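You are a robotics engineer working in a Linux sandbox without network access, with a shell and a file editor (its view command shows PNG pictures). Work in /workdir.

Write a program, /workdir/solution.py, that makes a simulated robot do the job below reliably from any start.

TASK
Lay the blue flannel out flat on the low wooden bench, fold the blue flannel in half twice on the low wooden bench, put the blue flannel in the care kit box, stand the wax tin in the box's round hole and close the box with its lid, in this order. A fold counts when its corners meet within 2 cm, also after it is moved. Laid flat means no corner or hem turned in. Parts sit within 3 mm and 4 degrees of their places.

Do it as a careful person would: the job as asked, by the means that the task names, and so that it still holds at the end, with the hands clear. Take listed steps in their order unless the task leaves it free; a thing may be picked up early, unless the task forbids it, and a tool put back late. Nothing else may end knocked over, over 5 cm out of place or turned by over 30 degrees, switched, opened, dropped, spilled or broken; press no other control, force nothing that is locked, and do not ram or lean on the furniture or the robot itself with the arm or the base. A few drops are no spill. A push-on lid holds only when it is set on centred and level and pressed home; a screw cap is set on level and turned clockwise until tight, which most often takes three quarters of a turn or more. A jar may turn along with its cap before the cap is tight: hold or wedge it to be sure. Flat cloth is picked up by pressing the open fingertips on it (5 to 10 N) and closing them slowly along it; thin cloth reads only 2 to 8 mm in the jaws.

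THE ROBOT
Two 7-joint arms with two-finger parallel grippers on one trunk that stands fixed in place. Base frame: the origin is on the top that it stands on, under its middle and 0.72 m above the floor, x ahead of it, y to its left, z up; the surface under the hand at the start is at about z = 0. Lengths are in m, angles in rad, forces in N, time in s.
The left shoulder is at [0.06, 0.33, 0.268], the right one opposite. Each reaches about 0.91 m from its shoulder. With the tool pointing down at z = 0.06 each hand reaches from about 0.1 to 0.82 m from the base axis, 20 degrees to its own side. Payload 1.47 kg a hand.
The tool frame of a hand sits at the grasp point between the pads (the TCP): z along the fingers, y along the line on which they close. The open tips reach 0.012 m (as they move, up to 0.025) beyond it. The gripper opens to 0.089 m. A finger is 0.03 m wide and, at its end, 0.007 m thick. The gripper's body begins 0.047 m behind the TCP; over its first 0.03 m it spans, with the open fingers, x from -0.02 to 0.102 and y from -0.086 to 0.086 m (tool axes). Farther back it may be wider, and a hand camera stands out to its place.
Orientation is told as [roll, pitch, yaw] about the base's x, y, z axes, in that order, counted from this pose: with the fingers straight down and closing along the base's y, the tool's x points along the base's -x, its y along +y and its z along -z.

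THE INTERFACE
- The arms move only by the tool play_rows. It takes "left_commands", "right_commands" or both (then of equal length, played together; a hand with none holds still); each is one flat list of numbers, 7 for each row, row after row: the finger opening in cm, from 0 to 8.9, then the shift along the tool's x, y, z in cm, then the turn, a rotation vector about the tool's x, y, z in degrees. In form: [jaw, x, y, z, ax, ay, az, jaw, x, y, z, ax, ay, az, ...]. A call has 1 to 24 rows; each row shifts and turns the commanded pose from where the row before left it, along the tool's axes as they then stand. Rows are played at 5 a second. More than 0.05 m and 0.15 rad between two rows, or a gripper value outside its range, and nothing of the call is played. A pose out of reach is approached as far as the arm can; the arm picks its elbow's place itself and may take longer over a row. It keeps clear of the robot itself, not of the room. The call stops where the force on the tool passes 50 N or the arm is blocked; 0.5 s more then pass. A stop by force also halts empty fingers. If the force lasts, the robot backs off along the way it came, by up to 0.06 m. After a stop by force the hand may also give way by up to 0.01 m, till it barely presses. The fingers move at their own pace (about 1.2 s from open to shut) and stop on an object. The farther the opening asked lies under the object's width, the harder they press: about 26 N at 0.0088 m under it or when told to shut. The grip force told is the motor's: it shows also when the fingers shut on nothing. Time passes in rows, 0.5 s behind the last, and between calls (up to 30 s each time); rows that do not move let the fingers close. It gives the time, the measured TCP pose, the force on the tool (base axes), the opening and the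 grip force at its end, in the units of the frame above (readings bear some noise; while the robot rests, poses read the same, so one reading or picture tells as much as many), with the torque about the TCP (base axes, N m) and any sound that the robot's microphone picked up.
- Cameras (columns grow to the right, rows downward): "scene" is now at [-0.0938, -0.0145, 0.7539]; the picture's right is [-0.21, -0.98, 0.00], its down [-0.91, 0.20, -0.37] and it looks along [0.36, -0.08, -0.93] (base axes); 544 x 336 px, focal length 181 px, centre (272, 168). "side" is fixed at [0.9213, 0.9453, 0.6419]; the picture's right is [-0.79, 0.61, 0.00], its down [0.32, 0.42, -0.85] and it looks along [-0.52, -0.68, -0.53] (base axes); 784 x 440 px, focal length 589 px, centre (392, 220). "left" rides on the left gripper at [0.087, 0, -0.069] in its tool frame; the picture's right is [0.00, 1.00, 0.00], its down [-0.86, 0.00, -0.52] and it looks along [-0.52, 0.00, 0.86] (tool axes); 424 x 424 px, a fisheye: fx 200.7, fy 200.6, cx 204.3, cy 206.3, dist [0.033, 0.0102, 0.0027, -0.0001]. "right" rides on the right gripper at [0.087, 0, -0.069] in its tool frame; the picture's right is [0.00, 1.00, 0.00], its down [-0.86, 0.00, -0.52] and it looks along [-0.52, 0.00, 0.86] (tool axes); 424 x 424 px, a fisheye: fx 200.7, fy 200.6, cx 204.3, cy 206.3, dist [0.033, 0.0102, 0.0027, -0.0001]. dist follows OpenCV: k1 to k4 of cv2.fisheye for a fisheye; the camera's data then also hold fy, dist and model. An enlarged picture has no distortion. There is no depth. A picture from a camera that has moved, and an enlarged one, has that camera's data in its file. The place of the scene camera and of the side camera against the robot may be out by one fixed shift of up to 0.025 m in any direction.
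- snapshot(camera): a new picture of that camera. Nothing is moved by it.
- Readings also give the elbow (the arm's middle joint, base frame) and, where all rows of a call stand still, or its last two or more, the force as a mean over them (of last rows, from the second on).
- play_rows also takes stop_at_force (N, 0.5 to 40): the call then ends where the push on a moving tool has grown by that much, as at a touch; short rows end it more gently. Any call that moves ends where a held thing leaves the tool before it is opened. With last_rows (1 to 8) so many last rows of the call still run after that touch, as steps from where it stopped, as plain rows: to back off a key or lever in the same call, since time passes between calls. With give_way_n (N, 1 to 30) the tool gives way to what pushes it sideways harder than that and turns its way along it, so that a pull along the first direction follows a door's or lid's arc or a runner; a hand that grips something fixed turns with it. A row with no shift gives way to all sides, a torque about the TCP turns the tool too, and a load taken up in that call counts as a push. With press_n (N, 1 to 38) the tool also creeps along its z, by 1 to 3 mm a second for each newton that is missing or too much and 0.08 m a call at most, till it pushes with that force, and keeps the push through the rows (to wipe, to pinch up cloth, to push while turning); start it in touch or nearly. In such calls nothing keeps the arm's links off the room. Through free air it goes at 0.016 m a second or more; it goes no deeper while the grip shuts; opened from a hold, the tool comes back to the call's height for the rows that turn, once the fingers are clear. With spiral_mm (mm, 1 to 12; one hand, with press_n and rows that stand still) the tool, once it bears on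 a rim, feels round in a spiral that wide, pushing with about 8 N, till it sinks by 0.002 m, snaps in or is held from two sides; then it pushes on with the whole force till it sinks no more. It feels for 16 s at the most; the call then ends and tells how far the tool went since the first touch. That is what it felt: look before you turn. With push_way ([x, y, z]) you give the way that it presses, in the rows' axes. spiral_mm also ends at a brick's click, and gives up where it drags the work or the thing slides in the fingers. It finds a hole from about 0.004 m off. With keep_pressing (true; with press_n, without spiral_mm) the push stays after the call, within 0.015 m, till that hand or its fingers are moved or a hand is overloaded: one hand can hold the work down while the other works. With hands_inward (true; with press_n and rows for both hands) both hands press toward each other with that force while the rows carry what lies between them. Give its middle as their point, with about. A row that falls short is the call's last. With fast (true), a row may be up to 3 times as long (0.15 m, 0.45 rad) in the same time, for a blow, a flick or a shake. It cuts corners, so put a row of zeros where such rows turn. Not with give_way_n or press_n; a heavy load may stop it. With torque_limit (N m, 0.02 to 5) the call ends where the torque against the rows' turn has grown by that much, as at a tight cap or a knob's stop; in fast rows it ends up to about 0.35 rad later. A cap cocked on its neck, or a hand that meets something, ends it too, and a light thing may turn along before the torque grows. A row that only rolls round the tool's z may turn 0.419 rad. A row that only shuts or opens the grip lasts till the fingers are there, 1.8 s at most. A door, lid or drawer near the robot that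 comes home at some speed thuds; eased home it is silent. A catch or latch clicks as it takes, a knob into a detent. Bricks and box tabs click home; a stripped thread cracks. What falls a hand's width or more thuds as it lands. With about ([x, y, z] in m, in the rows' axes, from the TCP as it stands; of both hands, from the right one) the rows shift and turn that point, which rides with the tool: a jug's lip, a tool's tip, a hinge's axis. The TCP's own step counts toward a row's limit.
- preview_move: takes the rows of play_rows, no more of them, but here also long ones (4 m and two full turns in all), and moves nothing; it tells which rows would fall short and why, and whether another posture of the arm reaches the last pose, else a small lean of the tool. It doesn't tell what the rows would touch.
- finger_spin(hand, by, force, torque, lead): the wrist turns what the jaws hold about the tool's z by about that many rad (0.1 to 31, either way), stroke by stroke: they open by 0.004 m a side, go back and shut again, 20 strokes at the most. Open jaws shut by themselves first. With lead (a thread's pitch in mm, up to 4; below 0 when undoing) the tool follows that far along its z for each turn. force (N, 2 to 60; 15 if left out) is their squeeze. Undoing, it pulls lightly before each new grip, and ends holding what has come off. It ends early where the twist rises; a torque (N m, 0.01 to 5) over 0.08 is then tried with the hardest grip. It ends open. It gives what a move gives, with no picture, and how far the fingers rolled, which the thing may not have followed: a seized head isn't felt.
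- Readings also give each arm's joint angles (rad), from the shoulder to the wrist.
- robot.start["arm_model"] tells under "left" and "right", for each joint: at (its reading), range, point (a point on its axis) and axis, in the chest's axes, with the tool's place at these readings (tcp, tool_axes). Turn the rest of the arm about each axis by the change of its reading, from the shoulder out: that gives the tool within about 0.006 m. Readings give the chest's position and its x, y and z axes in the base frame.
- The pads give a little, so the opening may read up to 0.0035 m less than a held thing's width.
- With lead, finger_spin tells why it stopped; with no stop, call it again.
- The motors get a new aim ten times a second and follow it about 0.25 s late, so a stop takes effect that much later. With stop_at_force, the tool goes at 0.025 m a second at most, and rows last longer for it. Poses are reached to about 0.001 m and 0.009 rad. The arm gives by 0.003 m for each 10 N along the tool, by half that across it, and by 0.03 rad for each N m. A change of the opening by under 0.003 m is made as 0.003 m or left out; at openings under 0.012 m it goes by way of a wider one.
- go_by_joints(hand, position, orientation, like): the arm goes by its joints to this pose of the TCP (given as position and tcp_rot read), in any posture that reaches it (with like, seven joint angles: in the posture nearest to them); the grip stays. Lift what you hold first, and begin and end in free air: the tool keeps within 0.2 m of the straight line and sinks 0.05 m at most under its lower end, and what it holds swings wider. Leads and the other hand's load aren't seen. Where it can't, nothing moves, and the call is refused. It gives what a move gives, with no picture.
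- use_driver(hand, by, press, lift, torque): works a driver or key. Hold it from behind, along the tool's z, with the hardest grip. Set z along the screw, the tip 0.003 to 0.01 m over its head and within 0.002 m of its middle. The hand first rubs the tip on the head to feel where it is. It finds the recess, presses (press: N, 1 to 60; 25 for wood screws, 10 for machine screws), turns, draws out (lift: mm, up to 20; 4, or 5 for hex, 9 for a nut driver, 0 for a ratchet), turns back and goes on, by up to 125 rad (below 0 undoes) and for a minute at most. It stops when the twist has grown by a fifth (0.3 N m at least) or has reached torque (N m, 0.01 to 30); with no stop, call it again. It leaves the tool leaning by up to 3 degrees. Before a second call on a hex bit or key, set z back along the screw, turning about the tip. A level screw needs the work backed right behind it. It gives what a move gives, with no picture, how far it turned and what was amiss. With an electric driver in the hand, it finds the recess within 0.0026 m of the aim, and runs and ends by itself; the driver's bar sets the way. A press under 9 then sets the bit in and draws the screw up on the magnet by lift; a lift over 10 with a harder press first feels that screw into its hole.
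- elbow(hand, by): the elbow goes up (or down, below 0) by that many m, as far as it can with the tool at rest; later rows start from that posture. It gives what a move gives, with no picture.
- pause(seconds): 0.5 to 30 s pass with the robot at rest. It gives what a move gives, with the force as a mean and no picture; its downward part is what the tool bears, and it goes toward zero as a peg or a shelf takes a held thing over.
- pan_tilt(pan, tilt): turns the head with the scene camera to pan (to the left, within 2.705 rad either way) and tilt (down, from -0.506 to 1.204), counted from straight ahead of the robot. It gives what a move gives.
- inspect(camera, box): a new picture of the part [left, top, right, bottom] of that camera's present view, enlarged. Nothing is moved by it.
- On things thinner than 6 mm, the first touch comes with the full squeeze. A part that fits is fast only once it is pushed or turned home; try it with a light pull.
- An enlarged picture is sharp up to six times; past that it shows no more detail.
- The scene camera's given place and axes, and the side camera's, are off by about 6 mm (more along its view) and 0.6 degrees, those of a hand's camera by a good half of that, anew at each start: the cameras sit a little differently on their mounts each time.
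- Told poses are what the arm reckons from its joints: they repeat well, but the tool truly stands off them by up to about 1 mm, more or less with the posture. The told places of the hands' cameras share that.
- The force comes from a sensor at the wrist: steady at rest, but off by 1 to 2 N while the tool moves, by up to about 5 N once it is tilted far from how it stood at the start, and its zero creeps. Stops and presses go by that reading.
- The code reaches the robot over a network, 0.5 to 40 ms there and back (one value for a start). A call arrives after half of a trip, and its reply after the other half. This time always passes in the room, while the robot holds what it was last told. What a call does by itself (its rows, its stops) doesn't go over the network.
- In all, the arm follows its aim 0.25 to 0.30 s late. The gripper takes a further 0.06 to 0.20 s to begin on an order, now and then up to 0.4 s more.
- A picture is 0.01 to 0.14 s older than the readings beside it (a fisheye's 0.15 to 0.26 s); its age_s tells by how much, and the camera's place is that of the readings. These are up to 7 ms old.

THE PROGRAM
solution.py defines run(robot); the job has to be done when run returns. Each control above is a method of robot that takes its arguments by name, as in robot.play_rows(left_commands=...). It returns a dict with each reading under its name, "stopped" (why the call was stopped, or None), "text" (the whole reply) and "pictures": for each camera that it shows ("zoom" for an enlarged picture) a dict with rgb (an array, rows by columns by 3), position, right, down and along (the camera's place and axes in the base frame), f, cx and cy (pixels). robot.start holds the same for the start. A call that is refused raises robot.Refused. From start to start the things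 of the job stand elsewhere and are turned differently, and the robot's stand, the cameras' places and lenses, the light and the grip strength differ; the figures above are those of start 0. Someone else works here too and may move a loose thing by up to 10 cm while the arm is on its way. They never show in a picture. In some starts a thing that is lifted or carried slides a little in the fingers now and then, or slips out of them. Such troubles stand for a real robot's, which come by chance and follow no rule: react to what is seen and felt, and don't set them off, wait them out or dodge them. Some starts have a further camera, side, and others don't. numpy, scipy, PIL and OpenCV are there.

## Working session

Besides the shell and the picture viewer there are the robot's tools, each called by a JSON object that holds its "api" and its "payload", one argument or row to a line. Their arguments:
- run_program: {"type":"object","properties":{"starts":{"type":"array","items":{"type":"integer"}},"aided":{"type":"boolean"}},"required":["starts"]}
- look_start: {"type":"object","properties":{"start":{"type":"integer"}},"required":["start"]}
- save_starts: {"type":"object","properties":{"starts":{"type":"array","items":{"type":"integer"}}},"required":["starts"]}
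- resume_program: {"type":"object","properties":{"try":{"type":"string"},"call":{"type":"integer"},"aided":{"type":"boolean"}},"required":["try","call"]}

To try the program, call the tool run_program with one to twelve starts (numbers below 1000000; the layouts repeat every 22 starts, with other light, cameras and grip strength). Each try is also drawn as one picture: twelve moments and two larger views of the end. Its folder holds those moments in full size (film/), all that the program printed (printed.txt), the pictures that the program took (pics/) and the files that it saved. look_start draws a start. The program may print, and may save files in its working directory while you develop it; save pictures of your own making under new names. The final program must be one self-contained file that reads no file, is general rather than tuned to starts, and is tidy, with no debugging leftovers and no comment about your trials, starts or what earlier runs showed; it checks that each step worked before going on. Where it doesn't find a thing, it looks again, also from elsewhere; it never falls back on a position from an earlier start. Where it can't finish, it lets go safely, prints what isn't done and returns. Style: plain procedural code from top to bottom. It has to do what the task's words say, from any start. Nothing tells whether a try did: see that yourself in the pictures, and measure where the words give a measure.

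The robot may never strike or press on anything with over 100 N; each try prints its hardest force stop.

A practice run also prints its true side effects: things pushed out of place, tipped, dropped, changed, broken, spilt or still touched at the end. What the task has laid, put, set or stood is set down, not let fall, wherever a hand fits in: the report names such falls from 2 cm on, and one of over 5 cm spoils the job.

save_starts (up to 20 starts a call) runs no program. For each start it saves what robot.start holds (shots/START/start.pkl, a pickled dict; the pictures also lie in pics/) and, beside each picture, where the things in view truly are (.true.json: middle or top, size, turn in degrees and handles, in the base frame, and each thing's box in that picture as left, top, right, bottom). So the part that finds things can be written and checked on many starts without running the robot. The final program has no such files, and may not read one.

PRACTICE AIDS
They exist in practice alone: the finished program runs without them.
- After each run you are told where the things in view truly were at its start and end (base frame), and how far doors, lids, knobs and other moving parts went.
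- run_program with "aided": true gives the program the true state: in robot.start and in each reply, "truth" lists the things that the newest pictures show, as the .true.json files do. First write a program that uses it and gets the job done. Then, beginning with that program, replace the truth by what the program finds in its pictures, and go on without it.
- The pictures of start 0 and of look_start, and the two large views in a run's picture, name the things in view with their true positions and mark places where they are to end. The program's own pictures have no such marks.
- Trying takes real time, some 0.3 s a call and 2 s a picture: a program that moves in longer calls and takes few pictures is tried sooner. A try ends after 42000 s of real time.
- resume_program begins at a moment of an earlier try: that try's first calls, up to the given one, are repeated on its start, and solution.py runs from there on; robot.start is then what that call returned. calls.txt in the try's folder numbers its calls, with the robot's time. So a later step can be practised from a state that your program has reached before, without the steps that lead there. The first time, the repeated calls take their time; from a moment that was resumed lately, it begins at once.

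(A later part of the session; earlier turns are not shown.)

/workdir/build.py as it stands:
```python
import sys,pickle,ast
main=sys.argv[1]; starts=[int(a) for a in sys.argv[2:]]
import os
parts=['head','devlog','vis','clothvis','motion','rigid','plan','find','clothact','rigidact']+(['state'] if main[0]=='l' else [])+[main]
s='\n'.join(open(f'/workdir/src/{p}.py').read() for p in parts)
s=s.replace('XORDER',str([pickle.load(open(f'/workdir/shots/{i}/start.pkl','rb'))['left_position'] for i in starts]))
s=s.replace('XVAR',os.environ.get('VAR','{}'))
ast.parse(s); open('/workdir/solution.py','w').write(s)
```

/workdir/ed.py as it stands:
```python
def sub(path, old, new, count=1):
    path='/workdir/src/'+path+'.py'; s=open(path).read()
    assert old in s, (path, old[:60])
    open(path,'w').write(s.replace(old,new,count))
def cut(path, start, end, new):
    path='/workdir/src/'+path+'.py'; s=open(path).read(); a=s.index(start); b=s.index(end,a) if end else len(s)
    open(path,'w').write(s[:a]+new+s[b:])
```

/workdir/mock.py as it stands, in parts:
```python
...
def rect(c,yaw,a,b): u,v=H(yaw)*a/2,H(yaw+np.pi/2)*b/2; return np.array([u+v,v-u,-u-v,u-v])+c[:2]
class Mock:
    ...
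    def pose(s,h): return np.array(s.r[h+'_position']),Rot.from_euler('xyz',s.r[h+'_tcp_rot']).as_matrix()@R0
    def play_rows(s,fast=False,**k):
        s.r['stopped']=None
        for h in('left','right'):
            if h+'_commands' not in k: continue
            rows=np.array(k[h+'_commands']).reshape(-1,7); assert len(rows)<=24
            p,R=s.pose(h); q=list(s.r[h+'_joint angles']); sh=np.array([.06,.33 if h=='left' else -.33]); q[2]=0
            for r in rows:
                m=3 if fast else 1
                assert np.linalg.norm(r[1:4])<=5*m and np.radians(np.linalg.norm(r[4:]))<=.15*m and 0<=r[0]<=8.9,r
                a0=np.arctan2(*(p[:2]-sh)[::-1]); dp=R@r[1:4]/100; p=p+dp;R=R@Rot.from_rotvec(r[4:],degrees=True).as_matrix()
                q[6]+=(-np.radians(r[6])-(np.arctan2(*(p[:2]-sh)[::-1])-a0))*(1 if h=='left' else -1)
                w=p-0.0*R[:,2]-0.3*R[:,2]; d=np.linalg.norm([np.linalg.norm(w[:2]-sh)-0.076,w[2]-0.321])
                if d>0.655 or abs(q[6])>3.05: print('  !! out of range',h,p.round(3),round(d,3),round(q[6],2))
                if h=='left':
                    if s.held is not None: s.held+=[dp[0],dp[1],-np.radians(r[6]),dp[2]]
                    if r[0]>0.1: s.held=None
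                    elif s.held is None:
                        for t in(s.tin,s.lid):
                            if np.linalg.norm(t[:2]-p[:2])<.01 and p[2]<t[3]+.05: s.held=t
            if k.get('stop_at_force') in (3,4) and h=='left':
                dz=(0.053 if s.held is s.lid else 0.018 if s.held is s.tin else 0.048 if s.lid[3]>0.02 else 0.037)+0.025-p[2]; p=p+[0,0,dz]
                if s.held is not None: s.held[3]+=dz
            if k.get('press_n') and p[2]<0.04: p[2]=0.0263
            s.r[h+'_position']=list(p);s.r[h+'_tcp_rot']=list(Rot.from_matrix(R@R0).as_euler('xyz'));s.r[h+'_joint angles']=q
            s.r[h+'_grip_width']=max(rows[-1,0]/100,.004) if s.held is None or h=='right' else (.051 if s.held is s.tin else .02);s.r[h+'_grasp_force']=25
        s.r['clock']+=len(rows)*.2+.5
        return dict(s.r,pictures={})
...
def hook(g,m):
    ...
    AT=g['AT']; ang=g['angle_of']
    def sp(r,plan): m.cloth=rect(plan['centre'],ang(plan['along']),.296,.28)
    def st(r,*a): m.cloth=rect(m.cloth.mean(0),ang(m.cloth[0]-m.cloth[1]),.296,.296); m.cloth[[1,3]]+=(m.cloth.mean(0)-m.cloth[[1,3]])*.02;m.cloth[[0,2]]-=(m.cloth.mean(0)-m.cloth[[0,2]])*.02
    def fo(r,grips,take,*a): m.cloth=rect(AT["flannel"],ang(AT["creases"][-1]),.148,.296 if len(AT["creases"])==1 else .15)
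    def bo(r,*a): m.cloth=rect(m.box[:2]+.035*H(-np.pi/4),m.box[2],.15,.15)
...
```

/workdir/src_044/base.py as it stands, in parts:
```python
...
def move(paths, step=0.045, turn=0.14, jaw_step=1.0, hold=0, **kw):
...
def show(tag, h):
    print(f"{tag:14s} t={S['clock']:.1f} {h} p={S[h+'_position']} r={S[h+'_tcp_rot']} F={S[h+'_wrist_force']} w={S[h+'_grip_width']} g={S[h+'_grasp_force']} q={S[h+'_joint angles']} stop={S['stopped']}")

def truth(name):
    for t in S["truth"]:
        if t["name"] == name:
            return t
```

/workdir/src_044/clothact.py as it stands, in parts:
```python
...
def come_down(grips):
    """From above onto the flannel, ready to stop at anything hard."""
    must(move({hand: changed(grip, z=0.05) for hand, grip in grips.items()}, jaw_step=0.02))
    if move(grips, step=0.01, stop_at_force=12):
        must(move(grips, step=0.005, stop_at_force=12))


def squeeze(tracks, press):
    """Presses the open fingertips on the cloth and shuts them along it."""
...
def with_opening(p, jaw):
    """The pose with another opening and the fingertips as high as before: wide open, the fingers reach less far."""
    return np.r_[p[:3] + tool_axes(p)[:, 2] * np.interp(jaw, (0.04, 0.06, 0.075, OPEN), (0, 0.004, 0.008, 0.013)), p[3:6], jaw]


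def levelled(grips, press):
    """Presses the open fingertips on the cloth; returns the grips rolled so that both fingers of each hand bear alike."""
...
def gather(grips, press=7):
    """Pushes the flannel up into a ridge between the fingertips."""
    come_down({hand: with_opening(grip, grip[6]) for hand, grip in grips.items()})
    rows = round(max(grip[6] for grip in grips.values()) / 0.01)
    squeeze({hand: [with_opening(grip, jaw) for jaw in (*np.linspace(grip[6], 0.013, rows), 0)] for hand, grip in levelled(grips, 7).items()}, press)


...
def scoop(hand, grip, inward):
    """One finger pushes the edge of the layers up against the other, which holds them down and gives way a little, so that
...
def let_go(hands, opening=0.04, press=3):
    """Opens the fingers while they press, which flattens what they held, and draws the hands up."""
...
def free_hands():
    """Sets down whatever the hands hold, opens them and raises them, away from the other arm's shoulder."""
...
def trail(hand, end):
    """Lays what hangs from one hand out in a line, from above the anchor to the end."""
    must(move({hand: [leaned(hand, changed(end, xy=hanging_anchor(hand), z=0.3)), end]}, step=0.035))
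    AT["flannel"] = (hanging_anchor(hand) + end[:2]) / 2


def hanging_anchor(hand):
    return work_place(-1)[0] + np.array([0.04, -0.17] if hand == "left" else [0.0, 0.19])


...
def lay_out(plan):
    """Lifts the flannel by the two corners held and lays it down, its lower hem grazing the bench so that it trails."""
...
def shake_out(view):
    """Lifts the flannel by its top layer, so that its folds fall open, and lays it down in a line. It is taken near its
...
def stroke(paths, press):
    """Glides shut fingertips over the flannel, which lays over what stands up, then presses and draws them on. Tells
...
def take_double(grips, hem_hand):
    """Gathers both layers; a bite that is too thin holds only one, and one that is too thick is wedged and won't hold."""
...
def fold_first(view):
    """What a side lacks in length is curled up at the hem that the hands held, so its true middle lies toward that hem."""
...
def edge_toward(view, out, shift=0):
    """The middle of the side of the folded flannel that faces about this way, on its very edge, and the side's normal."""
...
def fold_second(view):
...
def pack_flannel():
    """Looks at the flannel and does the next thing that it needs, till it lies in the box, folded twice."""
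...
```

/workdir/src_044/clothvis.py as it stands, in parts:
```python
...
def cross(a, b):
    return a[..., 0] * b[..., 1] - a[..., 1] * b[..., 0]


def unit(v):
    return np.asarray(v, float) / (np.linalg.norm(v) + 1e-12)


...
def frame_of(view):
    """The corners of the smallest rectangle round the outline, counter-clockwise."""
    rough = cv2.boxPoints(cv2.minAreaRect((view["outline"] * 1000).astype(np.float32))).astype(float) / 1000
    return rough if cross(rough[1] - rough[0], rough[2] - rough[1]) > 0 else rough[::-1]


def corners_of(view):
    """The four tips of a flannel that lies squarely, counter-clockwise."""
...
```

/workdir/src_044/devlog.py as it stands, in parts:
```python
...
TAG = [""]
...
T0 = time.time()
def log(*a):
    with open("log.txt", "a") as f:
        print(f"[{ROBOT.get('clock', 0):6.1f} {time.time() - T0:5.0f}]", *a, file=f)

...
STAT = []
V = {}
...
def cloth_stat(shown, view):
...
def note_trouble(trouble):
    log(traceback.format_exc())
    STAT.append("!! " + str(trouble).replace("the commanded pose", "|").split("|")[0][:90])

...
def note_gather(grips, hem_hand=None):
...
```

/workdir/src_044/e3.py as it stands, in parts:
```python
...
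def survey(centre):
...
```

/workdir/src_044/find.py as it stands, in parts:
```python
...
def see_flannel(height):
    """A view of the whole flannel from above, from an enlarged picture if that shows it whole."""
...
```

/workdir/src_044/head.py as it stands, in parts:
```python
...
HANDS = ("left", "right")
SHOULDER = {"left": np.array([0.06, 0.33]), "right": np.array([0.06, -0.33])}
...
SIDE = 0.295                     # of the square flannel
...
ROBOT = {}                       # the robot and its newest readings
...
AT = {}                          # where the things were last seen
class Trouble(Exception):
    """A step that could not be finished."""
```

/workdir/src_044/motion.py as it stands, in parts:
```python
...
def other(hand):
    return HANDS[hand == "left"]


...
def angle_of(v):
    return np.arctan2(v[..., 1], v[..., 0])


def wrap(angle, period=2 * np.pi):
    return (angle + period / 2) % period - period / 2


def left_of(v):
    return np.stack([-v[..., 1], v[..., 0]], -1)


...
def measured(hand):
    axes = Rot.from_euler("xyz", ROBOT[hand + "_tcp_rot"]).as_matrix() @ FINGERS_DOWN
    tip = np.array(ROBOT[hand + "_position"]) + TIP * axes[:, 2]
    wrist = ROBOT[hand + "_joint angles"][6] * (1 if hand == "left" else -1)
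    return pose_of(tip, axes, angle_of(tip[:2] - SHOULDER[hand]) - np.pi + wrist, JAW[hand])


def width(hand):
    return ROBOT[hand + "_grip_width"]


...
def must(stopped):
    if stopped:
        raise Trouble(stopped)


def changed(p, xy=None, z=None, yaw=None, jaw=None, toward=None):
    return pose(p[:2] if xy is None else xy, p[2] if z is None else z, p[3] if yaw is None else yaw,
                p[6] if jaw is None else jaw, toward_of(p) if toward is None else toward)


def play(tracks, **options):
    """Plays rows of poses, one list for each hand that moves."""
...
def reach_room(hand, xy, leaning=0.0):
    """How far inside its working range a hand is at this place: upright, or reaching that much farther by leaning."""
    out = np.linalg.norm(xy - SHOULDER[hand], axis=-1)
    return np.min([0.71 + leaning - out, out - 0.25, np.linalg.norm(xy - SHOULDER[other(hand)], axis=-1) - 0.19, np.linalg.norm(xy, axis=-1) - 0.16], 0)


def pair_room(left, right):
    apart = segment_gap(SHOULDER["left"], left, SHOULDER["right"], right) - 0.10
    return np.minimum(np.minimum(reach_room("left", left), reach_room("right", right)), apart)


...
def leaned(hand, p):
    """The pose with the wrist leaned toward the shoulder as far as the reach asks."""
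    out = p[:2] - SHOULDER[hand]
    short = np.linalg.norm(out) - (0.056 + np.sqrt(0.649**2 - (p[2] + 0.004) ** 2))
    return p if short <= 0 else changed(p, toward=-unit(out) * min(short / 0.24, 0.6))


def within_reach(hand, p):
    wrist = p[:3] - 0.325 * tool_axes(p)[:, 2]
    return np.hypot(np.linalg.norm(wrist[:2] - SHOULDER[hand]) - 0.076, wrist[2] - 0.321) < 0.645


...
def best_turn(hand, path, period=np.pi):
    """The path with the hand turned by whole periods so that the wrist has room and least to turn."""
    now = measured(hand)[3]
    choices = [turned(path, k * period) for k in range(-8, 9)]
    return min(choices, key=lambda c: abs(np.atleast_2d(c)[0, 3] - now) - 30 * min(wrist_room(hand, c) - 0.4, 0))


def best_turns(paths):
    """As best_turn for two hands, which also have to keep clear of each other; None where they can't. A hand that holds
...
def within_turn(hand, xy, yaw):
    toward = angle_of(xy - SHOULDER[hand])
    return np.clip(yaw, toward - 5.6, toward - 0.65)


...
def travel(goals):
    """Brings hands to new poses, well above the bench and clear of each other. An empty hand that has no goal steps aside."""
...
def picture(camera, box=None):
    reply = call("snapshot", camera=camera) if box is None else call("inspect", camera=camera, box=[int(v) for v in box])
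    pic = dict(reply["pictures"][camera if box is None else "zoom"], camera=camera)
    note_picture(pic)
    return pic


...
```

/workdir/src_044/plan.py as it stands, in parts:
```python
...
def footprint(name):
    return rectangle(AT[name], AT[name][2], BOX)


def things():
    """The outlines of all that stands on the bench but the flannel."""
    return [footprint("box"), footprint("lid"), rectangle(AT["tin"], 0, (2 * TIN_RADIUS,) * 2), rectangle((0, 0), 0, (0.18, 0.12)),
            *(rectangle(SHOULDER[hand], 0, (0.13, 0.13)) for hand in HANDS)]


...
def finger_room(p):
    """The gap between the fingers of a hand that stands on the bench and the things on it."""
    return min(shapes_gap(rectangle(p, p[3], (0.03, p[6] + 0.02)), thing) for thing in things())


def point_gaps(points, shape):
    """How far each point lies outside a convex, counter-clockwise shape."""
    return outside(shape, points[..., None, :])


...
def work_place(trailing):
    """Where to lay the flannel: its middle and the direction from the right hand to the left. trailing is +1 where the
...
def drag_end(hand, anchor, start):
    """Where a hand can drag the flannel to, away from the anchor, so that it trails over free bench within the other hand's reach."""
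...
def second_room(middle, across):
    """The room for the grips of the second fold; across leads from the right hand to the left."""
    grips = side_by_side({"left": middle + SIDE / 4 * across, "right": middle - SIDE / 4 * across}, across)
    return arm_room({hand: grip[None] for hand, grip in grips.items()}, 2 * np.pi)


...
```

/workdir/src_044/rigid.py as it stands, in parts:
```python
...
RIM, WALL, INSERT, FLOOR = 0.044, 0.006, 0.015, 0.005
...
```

```bash
cd /workdir && cat > /tmp/p.py <<'E'
from ed import sub,cut
cut('clothact','def gather(grips, press=7):','def scoop(','''def gather(grips, press=7, step=0.009, draw=None):
    """Pushes the flannel up into a ridge between the fingertips."""
    come_down({hand: with_opening(grip, grip[6]) for hand, grip in grips.items()})
    tracks = {}
    for hand, grip in levelled(grips, 7).items():
        jaws = np.r_[np.linspace(grip[6], 0.013, int((grip[6] - 0.013) / step) + 1), 0]
        shares = np.minimum((grip[6] - jaws) / 0.02, 1)
        tracks[hand] = [with_opening(changed(grip, xy=grip[:2] + share * (draw or {}).get(hand, 0)), jaw) for jaw, share in zip(jaws, shares)]
    squeeze(tracks, press)


def skim(hand, grip):
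    """Gathers the top layer alone, with a short bite and no more push than it takes."""
    press = 3.5
    for last in (False, False, False, True):
        come_down({hand: grip})
        play({hand: [grip] * 3}, press_n=press)
        STAT.append("skim p%.1f z%.1f" % (press, 1000 * measured(hand)[2]))
        squeeze({hand: [changed(measured(hand), jaw=jaw) for jaw in (*np.linspace(grip[6], 0.013, 4), 0)]}, press)
        if 0.0016 < width(hand) < (0.012 if last else 0.00305):
            return
        thick = width(hand) > 0.003
        let_go([hand], grip[6], press)
        press = max(1.5, press + (-1 if thick else 2))
    raise Trouble("the fingers caught nothing")


''')
sub('clothact','''"line": line, "half": half}''','''"line": line,
                      "halves": half + np.array([-0.029, -0.02, -0.013, -0.008, -0.004, -0.001, 0.002, 0.0045, 0.007])}''')
sub('clothact','''    for half in plan["half"] + np.array([-0.029, -0.02, -0.013, -0.008, -0.004, -0.001, 0.002, 0.0045, 0.007]):''','''    for half in plan["halves"]:''')
sub('clothact','''(2000 * (half - plan["half"]))''','''(2000 * half)''')
sub('clothact','''for behind, z in ((0.22, 0.237), (0.03, 0.022), (0, 0.007))]''','''for behind, z in plan.get("descent", ((0.22, 0.237), (0.03, 0.022), (0, 0.007)))]''')
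cut('clothact','def shake_out(view):','def stroke(','''def peel_plan(view, out):
    """Two places on the flannel along the side that faces out, and the hands' paths from there to the work place; or None."""
    depth, corner = cv2.distanceTransform(view["mask"], cv2.DIST_L2, 3), view["points"][0, 0, :2]
    spots = view["points"][depth > 14][::3, :2]
    for ahead in (-0.016, 0.016):
        spots = spots[map_coordinates(depth, ((spots + ahead * out - corner) / 0.001).T, order=0) > 14]
    if not len(spots):
        return None
    ends = np.array([spots[(spots @ (out + 0.7 * sign * left_of(out))).argmax()] for sign in (1, -1)])
    half = np.linalg.norm(ends[0] - ends[1]) / 2
    ends, half = ends + np.clip(half - 0.06, 0, 0.015) * np.outer((-1, 1), unit(ends[0] - ends[1])), half - np.clip(half - 0.06, 0, 0.015)
    ends = max(ends, ends[::-1], key=lambda ends: pair_room(*ends))
    across = unit(ends[0] - ends[1])
    trailing = -np.sign(left_of(across) @ out)
    centre, along = work_place(trailing)
    back, turn, paths = trailing * left_of(along), wrap(angle_of(along) - angle_of(across)), {}
    line, lean = centre - back * (SIDE / 2 - 0.03), np.clip(8 * (0.072 - half), 0, 0.25)
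    for hand, end, sign in zip(HANDS, ends, (1, -1)):
        grip = leaned(hand, pose(end, 0.005, angle_of(-sign * across), 0.03, lean * sign * across))
        top, down = (leaned(hand, pose(line + behind * back + half * sign * along, z, grip[3] + turn, 0, lean * sign * along)) for behind, z in ((0.36, 0.34), (0, 0.01)))
        paths[hand] = [changed(grip, z=0.1), grip, grip, leaned(hand, changed(grip, z=0.16, jaw=0)), top, down]
    if not 0.045 < half < 0.135 or min(min(finger_room(path[1]) - 0.002, reach_room(hand, path[1][:2], 0.04)) for hand, path in paths.items()) < 0:
        return None
    paths = best_turns(paths)
    return paths and {"paths": paths, "centre": centre, "along": along, "back": back, "line": line, "halves": np.arange(half - 0.002, 0.137, 0.006),
                      "descent": ((0.24, 0.27), (0.01, 0.04), (-0.008, 0.025), (0, 0.007))}


def peel(view):
    """Lifts the flannel by two places of its top layer, so that its folds fall open, and lays it out. It is taken at the
    side opposite its last crease, else at its longest. Tells whether the hands had room to."""
    sides = np.roll(frame_of(view), -1, 0) - frame_of(view)
    outs = np.array([-left_of(unit(side)) for side in sides])
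    for k in np.argsort(outs @ AT["creases"][-1] if AT.get("creases") else -np.linalg.norm(sides, axis=1)):
        plan = peel_plan(view, outs[k])
        if plan:
            STAT.append("peel%.0f/%.0f" % (np.degrees(angle_of(outs[k])), 2000 * plan["halves"][0] + 4))
            travel({hand: path[0] for hand, path in plan["paths"].items()})
            for hand, path in plan["paths"].items():
                skim(hand, path[1])
            AT["creases"] = []
            lay_out(plan)
            return True
    return False


def drag_out(view):
    """Lifts the flannel with the left hand, wherever there is room to take it, and lays it down in a line."""
    depth = cv2.distanceTransform(view["mask"], cv2.DIST_L2, 3)
    spots = view["points"][depth > min(28, 0.7 * depth.max())][::7, :2]
    gaps = np.array([point_gaps(spots, thing) for thing in things()])
    gaps[0] = np.abs(gaps[0] + WALL / 2)
    room = np.minimum(gaps.min(0) - 0.035, 0.75 - np.linalg.norm(spots - SHOULDER["left"], axis=1))
    free_corner = view["centre"] - 0.04 * sum(AT.pop("creases", []))
    spot = spots[(np.linalg.norm(spots - view["centre"], axis=1) + 5 * (spots - view["centre"]) @ (free_corner - view["centre"]) + 10 * np.minimum(room, 0)).argmax()]
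    grip = best_turn("left", leaned("left", pose(spot, 0.01, angle_of(np.subtract(*frame_of(view)[:2])), 0.035)))
    travel({"left": changed(grip, z=0.1)})
    skim("left", grip)
    must(move({"left": leaned("left", changed(grip, z=0.2, jaw=0))}, step=0.03))
    anchor = hanging_anchor("left")
    end = drag_end("left", anchor, anchor)
    yaw = within_turn("left", end, grip[3])
    must(move({"left": leaned("left", pose((anchor + end) / 2, 0.41, yaw, 0))}, rest=4))
    trail("left", pose(end, 0.008, yaw, 0))
    let_go(["left"])


''')
sub('clothact','''            elif spreads > (1 if view["area"] < 0.62 * SIDE**2 else 4) or misses > 4 or point_gaps(view["outline"], footprint("box")).min() < -0.02:
                spreads, misses, teased, stroked, pulls = 0, 0, 0, [], 0
                STAT.append("shake")
                shake_out(view)''','''            elif AT.get("creases") or failures > 1 or misses + teased > 4 or spreads > 3 or point_gaps(view["outline"], footprint("box")).min() < -0.02:
                spreads, misses, teased, stroked, pulls, failures = 0, 0, 0, [], 0, 0
                if not peel(view):
                    STAT.append("drag out")
                    drag_out(view)''')
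sub('clothact','''                spreads = 1
                fold_first(view)''','''                fold_first(view)''')
sub('clothact','''                spreads, stroked, pulls = 2, [], 0
                fold_second(view)''','''                stroked, pulls = [], 0
                fold_second(view)''')
sub('clothact','''def into_box(view):''','''def dress(view, floor):
    """Strokes the top corner of the folded flannel outward, which lays it down if it stands up."""
    corners = corners_of(view)
    corner = corners[(corners @ sum(AT["creases"])).argmin()]
    out = unit(corner - corners.mean(0))
    path = best_turn("left", [leaned("left", pose(corner + ahead * out, floor + z, angle_of(out) + np.pi / 2, 0))
                              for ahead, z in ((-0.05, 0.012), (-0.03, 0.0075), (-0.015, 0.006), (0.002, 0.0055))])
    travel({"left": changed(path[0], z=0.08)})
    come_down({"left": path[0]})
    must(move({"left": path[1:]}, step=0.005, rest=2))
    show("dressed", "left"); STAT.append("dress F%.1f" % ROBOT["left_wrist_force"][2])
    must(move({"left": [changed(path[-1], z=0.04), leaned("left", changed(path[-1], z=0.1, jaw=0.04))]}))


def into_box(view):''')
sub('clothvis','''sides[0] > 0.286 - 0.004 * lenient and gap < 0.008:''','''sides[0] > 0.286 - 0.004 * lenient and gap < 0.008 + 0.004 * lenient:''')
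cut('clothact','def take_double(grips, hem_hand):','def fold_first','''def take_double(grips, hem_hand):
    """Gathers both layers; a bite that is too thin holds only one, and one that is too thick is wedged and won't hold."""
    inward = unit(grips[other(hem_hand)][:2] - grips[hem_hand][:2])
    for deeper, press, least in ((0.007, 16, 0.0034), (0.002, 16, 0.0026)):
        tried = {**grips, hem_hand: changed(grips[hem_hand], xy=grips[hem_hand][:2] + deeper * inward)}
        STAT.append("\\n   in%.0f p%.0f" % (1000 * deeper + 3, press))
        gather(tried, press, 0.0032, {other(hem_hand): 0.005 * inward})
        note_gather(tried, hem_hand)
        if least < width(hem_hand) < 0.0075 and width(other(hem_hand)) > 0.0018:
            return
        let_go(HANDS, 0.045, 7)
    raise Trouble("the fingers got a poor bite")


''')
E
PYTHONPATH=. python3 /tmp/p.py && cat > src/e9.py <<'E'

ORDER = XORDER

def true_corners():
    return np.array(truth("blue flannel")["own_corners"])


def probe(view, k):
    crease, hem = (edge_toward(view, sign * AT["creases"][0])[0] for sign in (1, -1))
    middle, across, wide = (crease + hem) / 2, unit(hem - crease), np.linalg.norm(hem - crease)
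    hem_hand = "left" if second_room(middle, across) > second_room(middle, -across) else "right"
    oc = true_corners()
    side = cross(across, oc[:, :2] - middle) > 0
    if side.sum() != 2:
        return
    lower = [g[oc[g, 2].argmin()] for g in (np.flatnonzero(side), np.flatnonzero(~side))]
    bow = (hem - oc[lower, :2].mean(0)) @ across
    STAT.append("hem %s lower %d%d bow%.1f" % (hem_hand[0], *lower, 1000 * bow))
    design = [(a, b, c, d, a ^ b ^ c ^ d) for a, b, c, d in product((0, 1), repeat=4)]
    order = np.random.default_rng(k // 2).permutation(16)[8 * (k % 2):][:8]
    for n, cells in zip(order, (0, 8, -8, 4, -4, 8, -8, 0)):
        a, b, c, d, e = design[n]
        inset, press, step, opening, draw = (0.01, 0.025)[a], (11, 22)[b], (0.009, 0.0032)[c], (0.045, 0.051)[d], (0, 0.006)[e]
        try:
            ends = true_corners()[lower, :2]
            across = -left_of(unit(ends[0] - ends[1]))
            hem = ends.mean(0) + cells / 26 * (ends[0] - ends[1]) + bow * across
            grips = {hem_hand: pose(hem - inset * across, 0.008, angle_of(-across), opening),
                     other(hem_hand): pose(hem - (wide - 0.017) * across, 0.012, angle_of(across), opening, -0.25 * across)}
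            paths = best_turns({hand: [changed(grip, z=0.1), grip] for hand, grip in grips.items()})
            STAT.append("\n  P c%d in%.0f p%d st%.0f g%.0f dr%.0f" % (cells, 1000 * inset, press, 1000 * step, 1000 * opening, 1000 * draw))
            if paths is None or not all(within_reach(hand, grip) for hand, grip in grips.items()):
                STAT.append("no room")
                continue
            if max(np.linalg.norm(measured(hand)[:2] - path[0][:2]) + abs(measured(hand)[3] - path[0][3]) / 3 for hand, path in paths.items()) < 0.25 and cells:
                must(move({hand: path[0] for hand, path in paths.items()}))
            else:
                travel({hand: path[0] for hand, path in paths.items()})
            grips = {hand: path[1] for hand, path in paths.items()}
            before = true_corners()
            gather(grips, press, step, {other(hem_hand): -draw * across})
            TAG[0] = "gathered"
            for hand in HANDS:
                show("gathered", hand)
            picture(hem_hand, (160, 215, 250, 305))
            moved = (true_corners() - before)[:, :2] @ left_of(across) * np.where(side, -1, 1)
            STAT.append("W%.1f z%.1f low%.0f top%.0f" % (1000 * width(hem_hand), 1000 * measured(hem_hand)[2], 1000 * moved[lower].sum(), 1000 * (moved.sum() - moved[lower].sum())))
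            let_go(HANDS, opening, 7)
            TAG[0] = "probe after"
            picture(hem_hand)
            STAT.append("len%.0f" % (1000 * np.linalg.norm(np.subtract(*true_corners()[lower, :2]))))
        except Trouble as e:
            note_trouble(e); free_hands()


def stack_stat():
    oc = true_corners()
    q = 1000 * (oc[:, :2] - oc[:, :2].mean(0))
    w = AT["creases"][-1]
    STAT.append(" ".join("%d:(%.0f %.0f z%.0f)" % (k, -q[k] @ w, q[k] @ left_of(w), 1000 * oc[k, 2]) for k in range(4)))


def run(robot):
    ROBOT.update(robot.start, robot=robot)
    k = int(np.argmin(np.linalg.norm(np.array(ORDER) - robot.start["left_position"], axis=1)))
    V.update({"limit": 380, "tries": 6, "bias1": 0.0, "tip": 0.55, "bias2": 0.0, "thick": 0.0015, "tease": 0.07, "lead": 12, "strokes": 1,
              "draw": 0.007, "along": 0.021, "slack": -0.0005, "stop": 1})
    V.update(XVAR)
    log(k, V); print("k", k)
    try:
        survey()
        view = pack_flannel()
        probe(view, k)
        view = see_flannel(0.33)
        cloth_stat(None, view)
        V["stop"], V["limit"] = 9, 570
        try:
            if k % 3 and ROBOT["clock"] < 440:
                fold_second(view)
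                view = see_flannel(0.26)
                cloth_stat(None, view); stack_stat()
                dress(view, 0)
                view = see_flannel(0.26)
                cloth_stat(None, view); stack_stat()
            peel(view) or STAT.append("no room")
        except Trouble as e:
            note_trouble(e); free_hands()
        pack_flannel()
    except Trouble as e:
        note_trouble(e); free_hands()
    except Exception:
        log(traceback.format_exc()); STAT.append(traceback.format_exc()[-150:])
        free_hands()
    try:
        cloth_stat(None, see_flannel(0.39))
    except Trouble:
        pass
    log("STAT", *STAT)
    print("real", round(time.time() - T0))
E
python3 - <<'E'
s=open('/workdir/mock.py').read()
s=s.replace("""m.cloth=rect(AT["flannel"],ang(AT["creases"][-1]),.148,.296 if len(AT["creases"])==1 else .15)""","""m.cloth=rect(AT["flannel"],ang(AT["creases"][-1]),.148,.296 if len(AT["creases"])==1 else .15); m.own=m.cloth[[1,2,2,1]] if len(AT["creases"])==1 else None""")
s=s.replace("def sp(r,plan): m.cloth","def sp(r,plan): m.own=None; m.cloth")
s=s.replace("s.r[h+'_grip_width']=max(rows[-1,0]/100,.004)","s.r[h+'_grip_width']=max(rows[-1,0]/100,.004 if (k.get('press_n') or 9)>6 else .0025)")
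open('/workdir/mock.py','w').write(s)
E
python3 build.py e9 16 19 3 20 8 21 10 13 9 4 2 18 && time python3 mock.py 16 19 3 2>&1 | cut -c1-200
```

```text
k 0
real 29
16 
 19s sNone a0.26 [130 130 169 169] o0.99 z10: pair(l1* rx)drag266 (60,60)z1.3 l4.0 pair(l0* r1)drag0 (60,60)z1.3 r4.0 span267 
 75s sNone a0.96 D0/-0 [280 280 296 296] o0.99 z10: hem0 295 l3:38/r2:38 
 89s s0 a1.01 D17/16 [296 296 296 296] o0.99 z10: diag 31 in45 pull9.7 
 103s s0 a1.01 D17/17 [296 296 296 296] o0.99 z10: diag 31 in45 pull10.0 
 117s s0 a1.01 D17/16 [296 296 296 296] o0.99 z10: diag 31 in45 pull9.6 
 131s s0 a1.02 D17/17 [296 296 296 296] o0.99 z10: way129 turn-8 tip0.35 l4.0/r4.0 sym148,148,-148,-148 l4.0/r4.0 
 156s s1 a0.51 [0 0] o0.99 z10: hem r lower 10 bow0.0 
  P c0 in10 p11 st3 g45 dr6 l4.0/r4.0 W4.0 z1.3 low0 top0 len296 
  P c8 in25 p11 st3 g51 dr6 l4.0/r4.0 W4.0 z1.3 low0 top0 len296 
  P c-8 in10 p11 st3 g51 dr0 l4.0/r4.0 W4.0 z1.3 low0 top0 len296 
  P c4 in25 p11 st3 g45 dr0 l4.0/r4.0 W4.0 z1.3 low0 top0 len296 
  P c-4 in10 p11 st9 g45 dr0 l4.0/r4.0 W4.0 z1.3 low0 top0 len296 
  P c8 in10 p22 st9 g45 dr6 l4.0/r4.0 W4.0 z1.3 low0 top0 len296 
  P c-8 in10 p22 st3 g51 dr6 l4.0/r4.0 W4.0 z1.3 low0 top0 len296 
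  P c0 in10 p22 st9 g51 dr0 l4.0/r4.0 W4.0 z1.3 low0 top0 len296 
 264s sNone a0.51 [0 0] o0.99 z10: peel-51/234 skim p3.5 z1.3 l2.5 skim p3.5 z1.3 r2.5 span266 
 296s sNone a0.96 D0/-0 [280 280 296 296] o0.99 z10: hem0 295 l3:38/r2:38 
 310s s0 a1.01 D17/16 [296 296 296 296] o0.99 z10: diag 31 in45 pull9.7 
 324s s0 a1.01 D17/17 [296 296 296 296] o0.99 z10: diag 31 in45 pull10.0 
 338s s0 a1.01 D17/16 [296 296 296 296] o0.99 z10: diag 31 in45 pull9.6 
 352s s0 a1.02 D17/17 [296 296 296 296] o0.99 z10: way129 turn-8 tip0.35 l4.0/r4.0 sym148,148,-148,-148 l4.0/r4.0 
 376s s1 a0.51 [0 0] o0.99 z10: hem r way-6 turn-45 tip0.55 
   in10 p16 l4.0/r4.0 sym148,-148,-148,148 l4.0/r4.0 
 403s s2 a0.26 [148 148 150 150] o0.99 z10: l4.0 l4.0 l4.0 
 423s s2 a0.24 [150 150 150 150] o0.99 z10: 
 428s sNone a0.25 [150 150 150 150] o0.99 z10:
k 1
real 44
19 
 19s sNone a0.29 [130 130 195 195] o0.99 z10: pair(l1* r0)drag57 (60,60)z1.3 l4.0 pair(l0* r1)drag0 (60,60)z1.3 r4.0 span267 
 73s sNone a0.96 D0/0 [280 280 296 296] o0.99 z10: hem0 296 l3:39/r2:39 
 87s s0 a1.01 D17/16 [296 296 296 296] o0.99 z10: diag 31 in45 pull9.7 
 101s s0 a1.01 D17/16 [296 296 296 296] o0.99 z10: diag 31 in45 pull9.7 
 115s s0 a1.01 D17/17 [296 296 296 296] o0.99 z10: diag 31 in45 pull10.1 
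 129s s0 a1.01 D17/17 [296 296 296 296] o0.99 z10: way121 turn-15 tip0.35 l4.0/r4.0 sym148,147,-148,-148 l4.0/r4.0 
 154s s1 a0.51 [0 0] o0.99 z10: hem r lower 10 bow-0.0 
  P c0 in25 p22 st3 g45 dr6 l4.0/r4.0 W4.0 z1.3 low0 top0 len296 
  P c8 in25 p22 st9 g45 dr0 l4.0/r4.0 W4.0 z1.3 low0 top0 len296 
  P c-8 in10 p22 st3 g45 dr0 l4.0/r4.0 W4.0 z1.3 low0 top0 len296 
  P c4 in25 p11 st9 g51 dr0 l4.0/r4.0 W4.0 z1.3 low0 top0 len296 
  P c-4 in25 p22 st9 g51 dr6 l4.0/r4.0 W4.0 z1.3 low0 top0 len296 
  P c8 in25 p11 st9 g45 dr6 l4.0/r4.0 W4.0 z1.3 low0 top0 len296 
  P c-8 in10 p11 st9 g51 dr6 l4.0/r4.0 W4.0 z1.3 low0 top0 len296 
  P c0 in25 p22 st3 g51 dr0 l4.0/r4.0 W4.0 z1.3 low0 top0 len296 
 260s sNone a0.51 [0 0] o0.99 z10: hem r way9 turn-22 tip0.55 
   in10 p16 l4.0/r4.0 sym148,-148,-148,148 l4.0/r4.0 
 286s sNone a0.26 [148 148 150 150] o0.99 z10: 0:(-74 75 z0) 1:(74 75 z0) 2:(74 -75 z0) 3:(-74 -75 z0) dress F-0.2 
 297s sNone a0.26 [148 148 150 150] o0.99 z10: 0:(-74 75 z0) 1:(74 75 z0) 2:(74 -75 z0) 3:(-74 -75 z0) no room 
 300s s2 a0.26 [148 148 150 150] o0.99 z10: drag out skim p3.5 z1.3 l2.5 
 321s s2 a0.26 [148 148 150 150] o0.99 z10: pair(l1* r2)drag132 (60,60)z1.3 l4.0 pair(l0* r1)drag0 (60,60)z1.3 r4.0 span267 
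 376s sNone a0.96 D0/-0 [280 280 296 296] o0.99 z10: hem0 296 l0:39/r1:39 
 390s s0 a1.01 D17/17 [296 296 296 296] o0.99 z10: diag 31 in45 pull9.9 
 404s s0 a1.01 D17/16 [296 296 296 296] o0.99 z10: diag 31 in45 pull9.6 
 418s s0 a1.01 D17/17 [296 296 296 296] o0.99 z10: diag 31 in45 pull9.9 
 432s s0 a1.01 D17/17 [296 296 296 296] o0.99 z10: way-59 turn-15 tip0.35 l4.0/r4.0 sym148,147,-149,-148 l4.0/r4.0 
 456s s1 a0.51 [0 0] o0.99 z10: hem l way8 turn-22 tip0.55 
   in10 p16 l4.0/r4.0 sym-148,148,148,-148 l4.0/r4.0 
 482s s2 a0.26 [148 148 150 150] o0.99 z10: l4.0 l4.0 l4.0 
 503s s2 a0.24 [150 150 150 150] o0.99 z10: 
 507s sNone a0.25 [150 150 150 150] o0.99 z10:
k 2
real 41
3 
 19s sNone a0.29 [130 130 195 195] o0.99 z10: pair(l2* rx)drag187 (60,60)z1.3 l4.0 pair(l0* r1)drag0 (60,60)z1.3 r4.0 span267 
 74s sNone a0.96 D0/0 [280 280 296 296] o0.99 z10: hem0 296 l0:39/r1:39 
 88s s0 a1.01 D17/17 [296 296 296 296] o0.99 z10: diag 31 in45 pull9.9 
 102s s0 a1.01 D17/16 [296 296 296 296] o0.99 z10: diag 31 in45 pull9.6 
 116s s0 a1.01 D17/17 [296 296 296 296] o0.99 z10: diag 31 in45 pull9.9 
 130s s0 a1.01 D17/16 [296 296 296 296] o0.99 z10: way-51 turn-7 tip0.35 l4.0/r4.0 sym147,147,-149,-148 l4.0/r4.0 
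 154s s1 a0.51 [0 0] o0.99 z10: hem l lower 10 bow0.1 
  P c0 in10 p11 st9 g51 dr6 l4.0/r4.0 W4.0 z1.3 low0 top0 len296 
  P c8 in25 p22 st9 g45 dr0 l4.0/r4.0 W4.0 z1.3 low0 top0 len296 
  P c-8 in10 p22 st3 g51 dr6 l4.0/r4.0 W4.0 z1.3 low0 top0 len296 
  P c4 in25 p11 st3 g45 dr0 l4.0/r4.0 W4.0 z1.3 low0 top0 len296 
  P c-4 in25 p22 st3 g45 dr6 l4.0/r4.0 W4.0 z1.3 low0 top0 len296 
  P c8 in10 p22 st9 g45 dr6 l4.0/r4.0 W4.0 z1.3 low0 top0 len296 
  P c-8 in10 p22 st9 g51 dr0 l4.0/r4.0 W4.0 z1.3 low0 top0 len296 
  P c0 in25 p11 st9 g45 dr6 l4.0/r4.0 W4.0 z1.3 low0 top0 len296 
 260s sNone a0.51 [0 0] o0.99 z10: hem l way-6 turn-45 tip0.55 
   in10 p16 l4.0/r4.0 sym-148,148,148,-148 l4.0/r4.0 
 286s sNone a0.26 [148 148 150 150] o0.99 z10: 0:(-74 75 z0) 1:(74 75 z0) 2:(74 -75 z0) 3:(-74 -75 z0) dress F0.0 
 297s sNone a0.26 [148 148 150 150] o0.99 z10: 0:(-74 75 z0) 1:(74 75 z0) 2:(74 -75 z0) 3:(-74 -75 z0) no room 
 299s s2 a0.26 [148 148 150 150] o0.99 z10: drag out skim p3.5 z1.3 l2.5 
 321s s2 a0.26 [148 148 150 150] o0.99 z10: pair(l1* r2)drag102 (60,60)z1.3 l4.0 pair(l0* r1)drag0 (60,60)z1.3 r4.0 span267 
 375s sNone a0.96 D0/0 [280 280 296 296] o0.99 z10: hem0 296 l0:39/r1:39 
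 389s s0 a1.01 D17/17 [296 296 296 296] o0.99 z10: diag 31 in45 pull9.9 
 403s s0 a1.01 D17/16 [296 296 296 296] o0.99 z10: diag 31 in45 pull9.6 
 417s s0 a1.01 D17/17 [296 296 296 296] o0.99 z10: diag 31 in45 pull9.9 
 431s s0 a1.01 D17/16 [296 296 296 296] o0.99 z10: way-51 turn-7 tip0.35 l4.0/r4.0 sym147,147,-149,-148 l4.0/r4.0 
 455s s1 a0.51 [0 0] o0.99 z10: hem l way-6 turn-45 tip0.55 
   in10 p16 l4.0/r4.0 sym-148,148,148,-148 l4.0/r4.0 
 481s s2 a0.26 [148 148 150 150] o0.99 z10: l4.0 l4.0 l4.0 
 502s s2 a0.24 [150 150 150 150] o0.99 z10: 
 506s sNone a0.25 [150 150 150 150] o0.99 z10:
real	1m54.775s
user	1m47.982s
sys	0m3.141s
```

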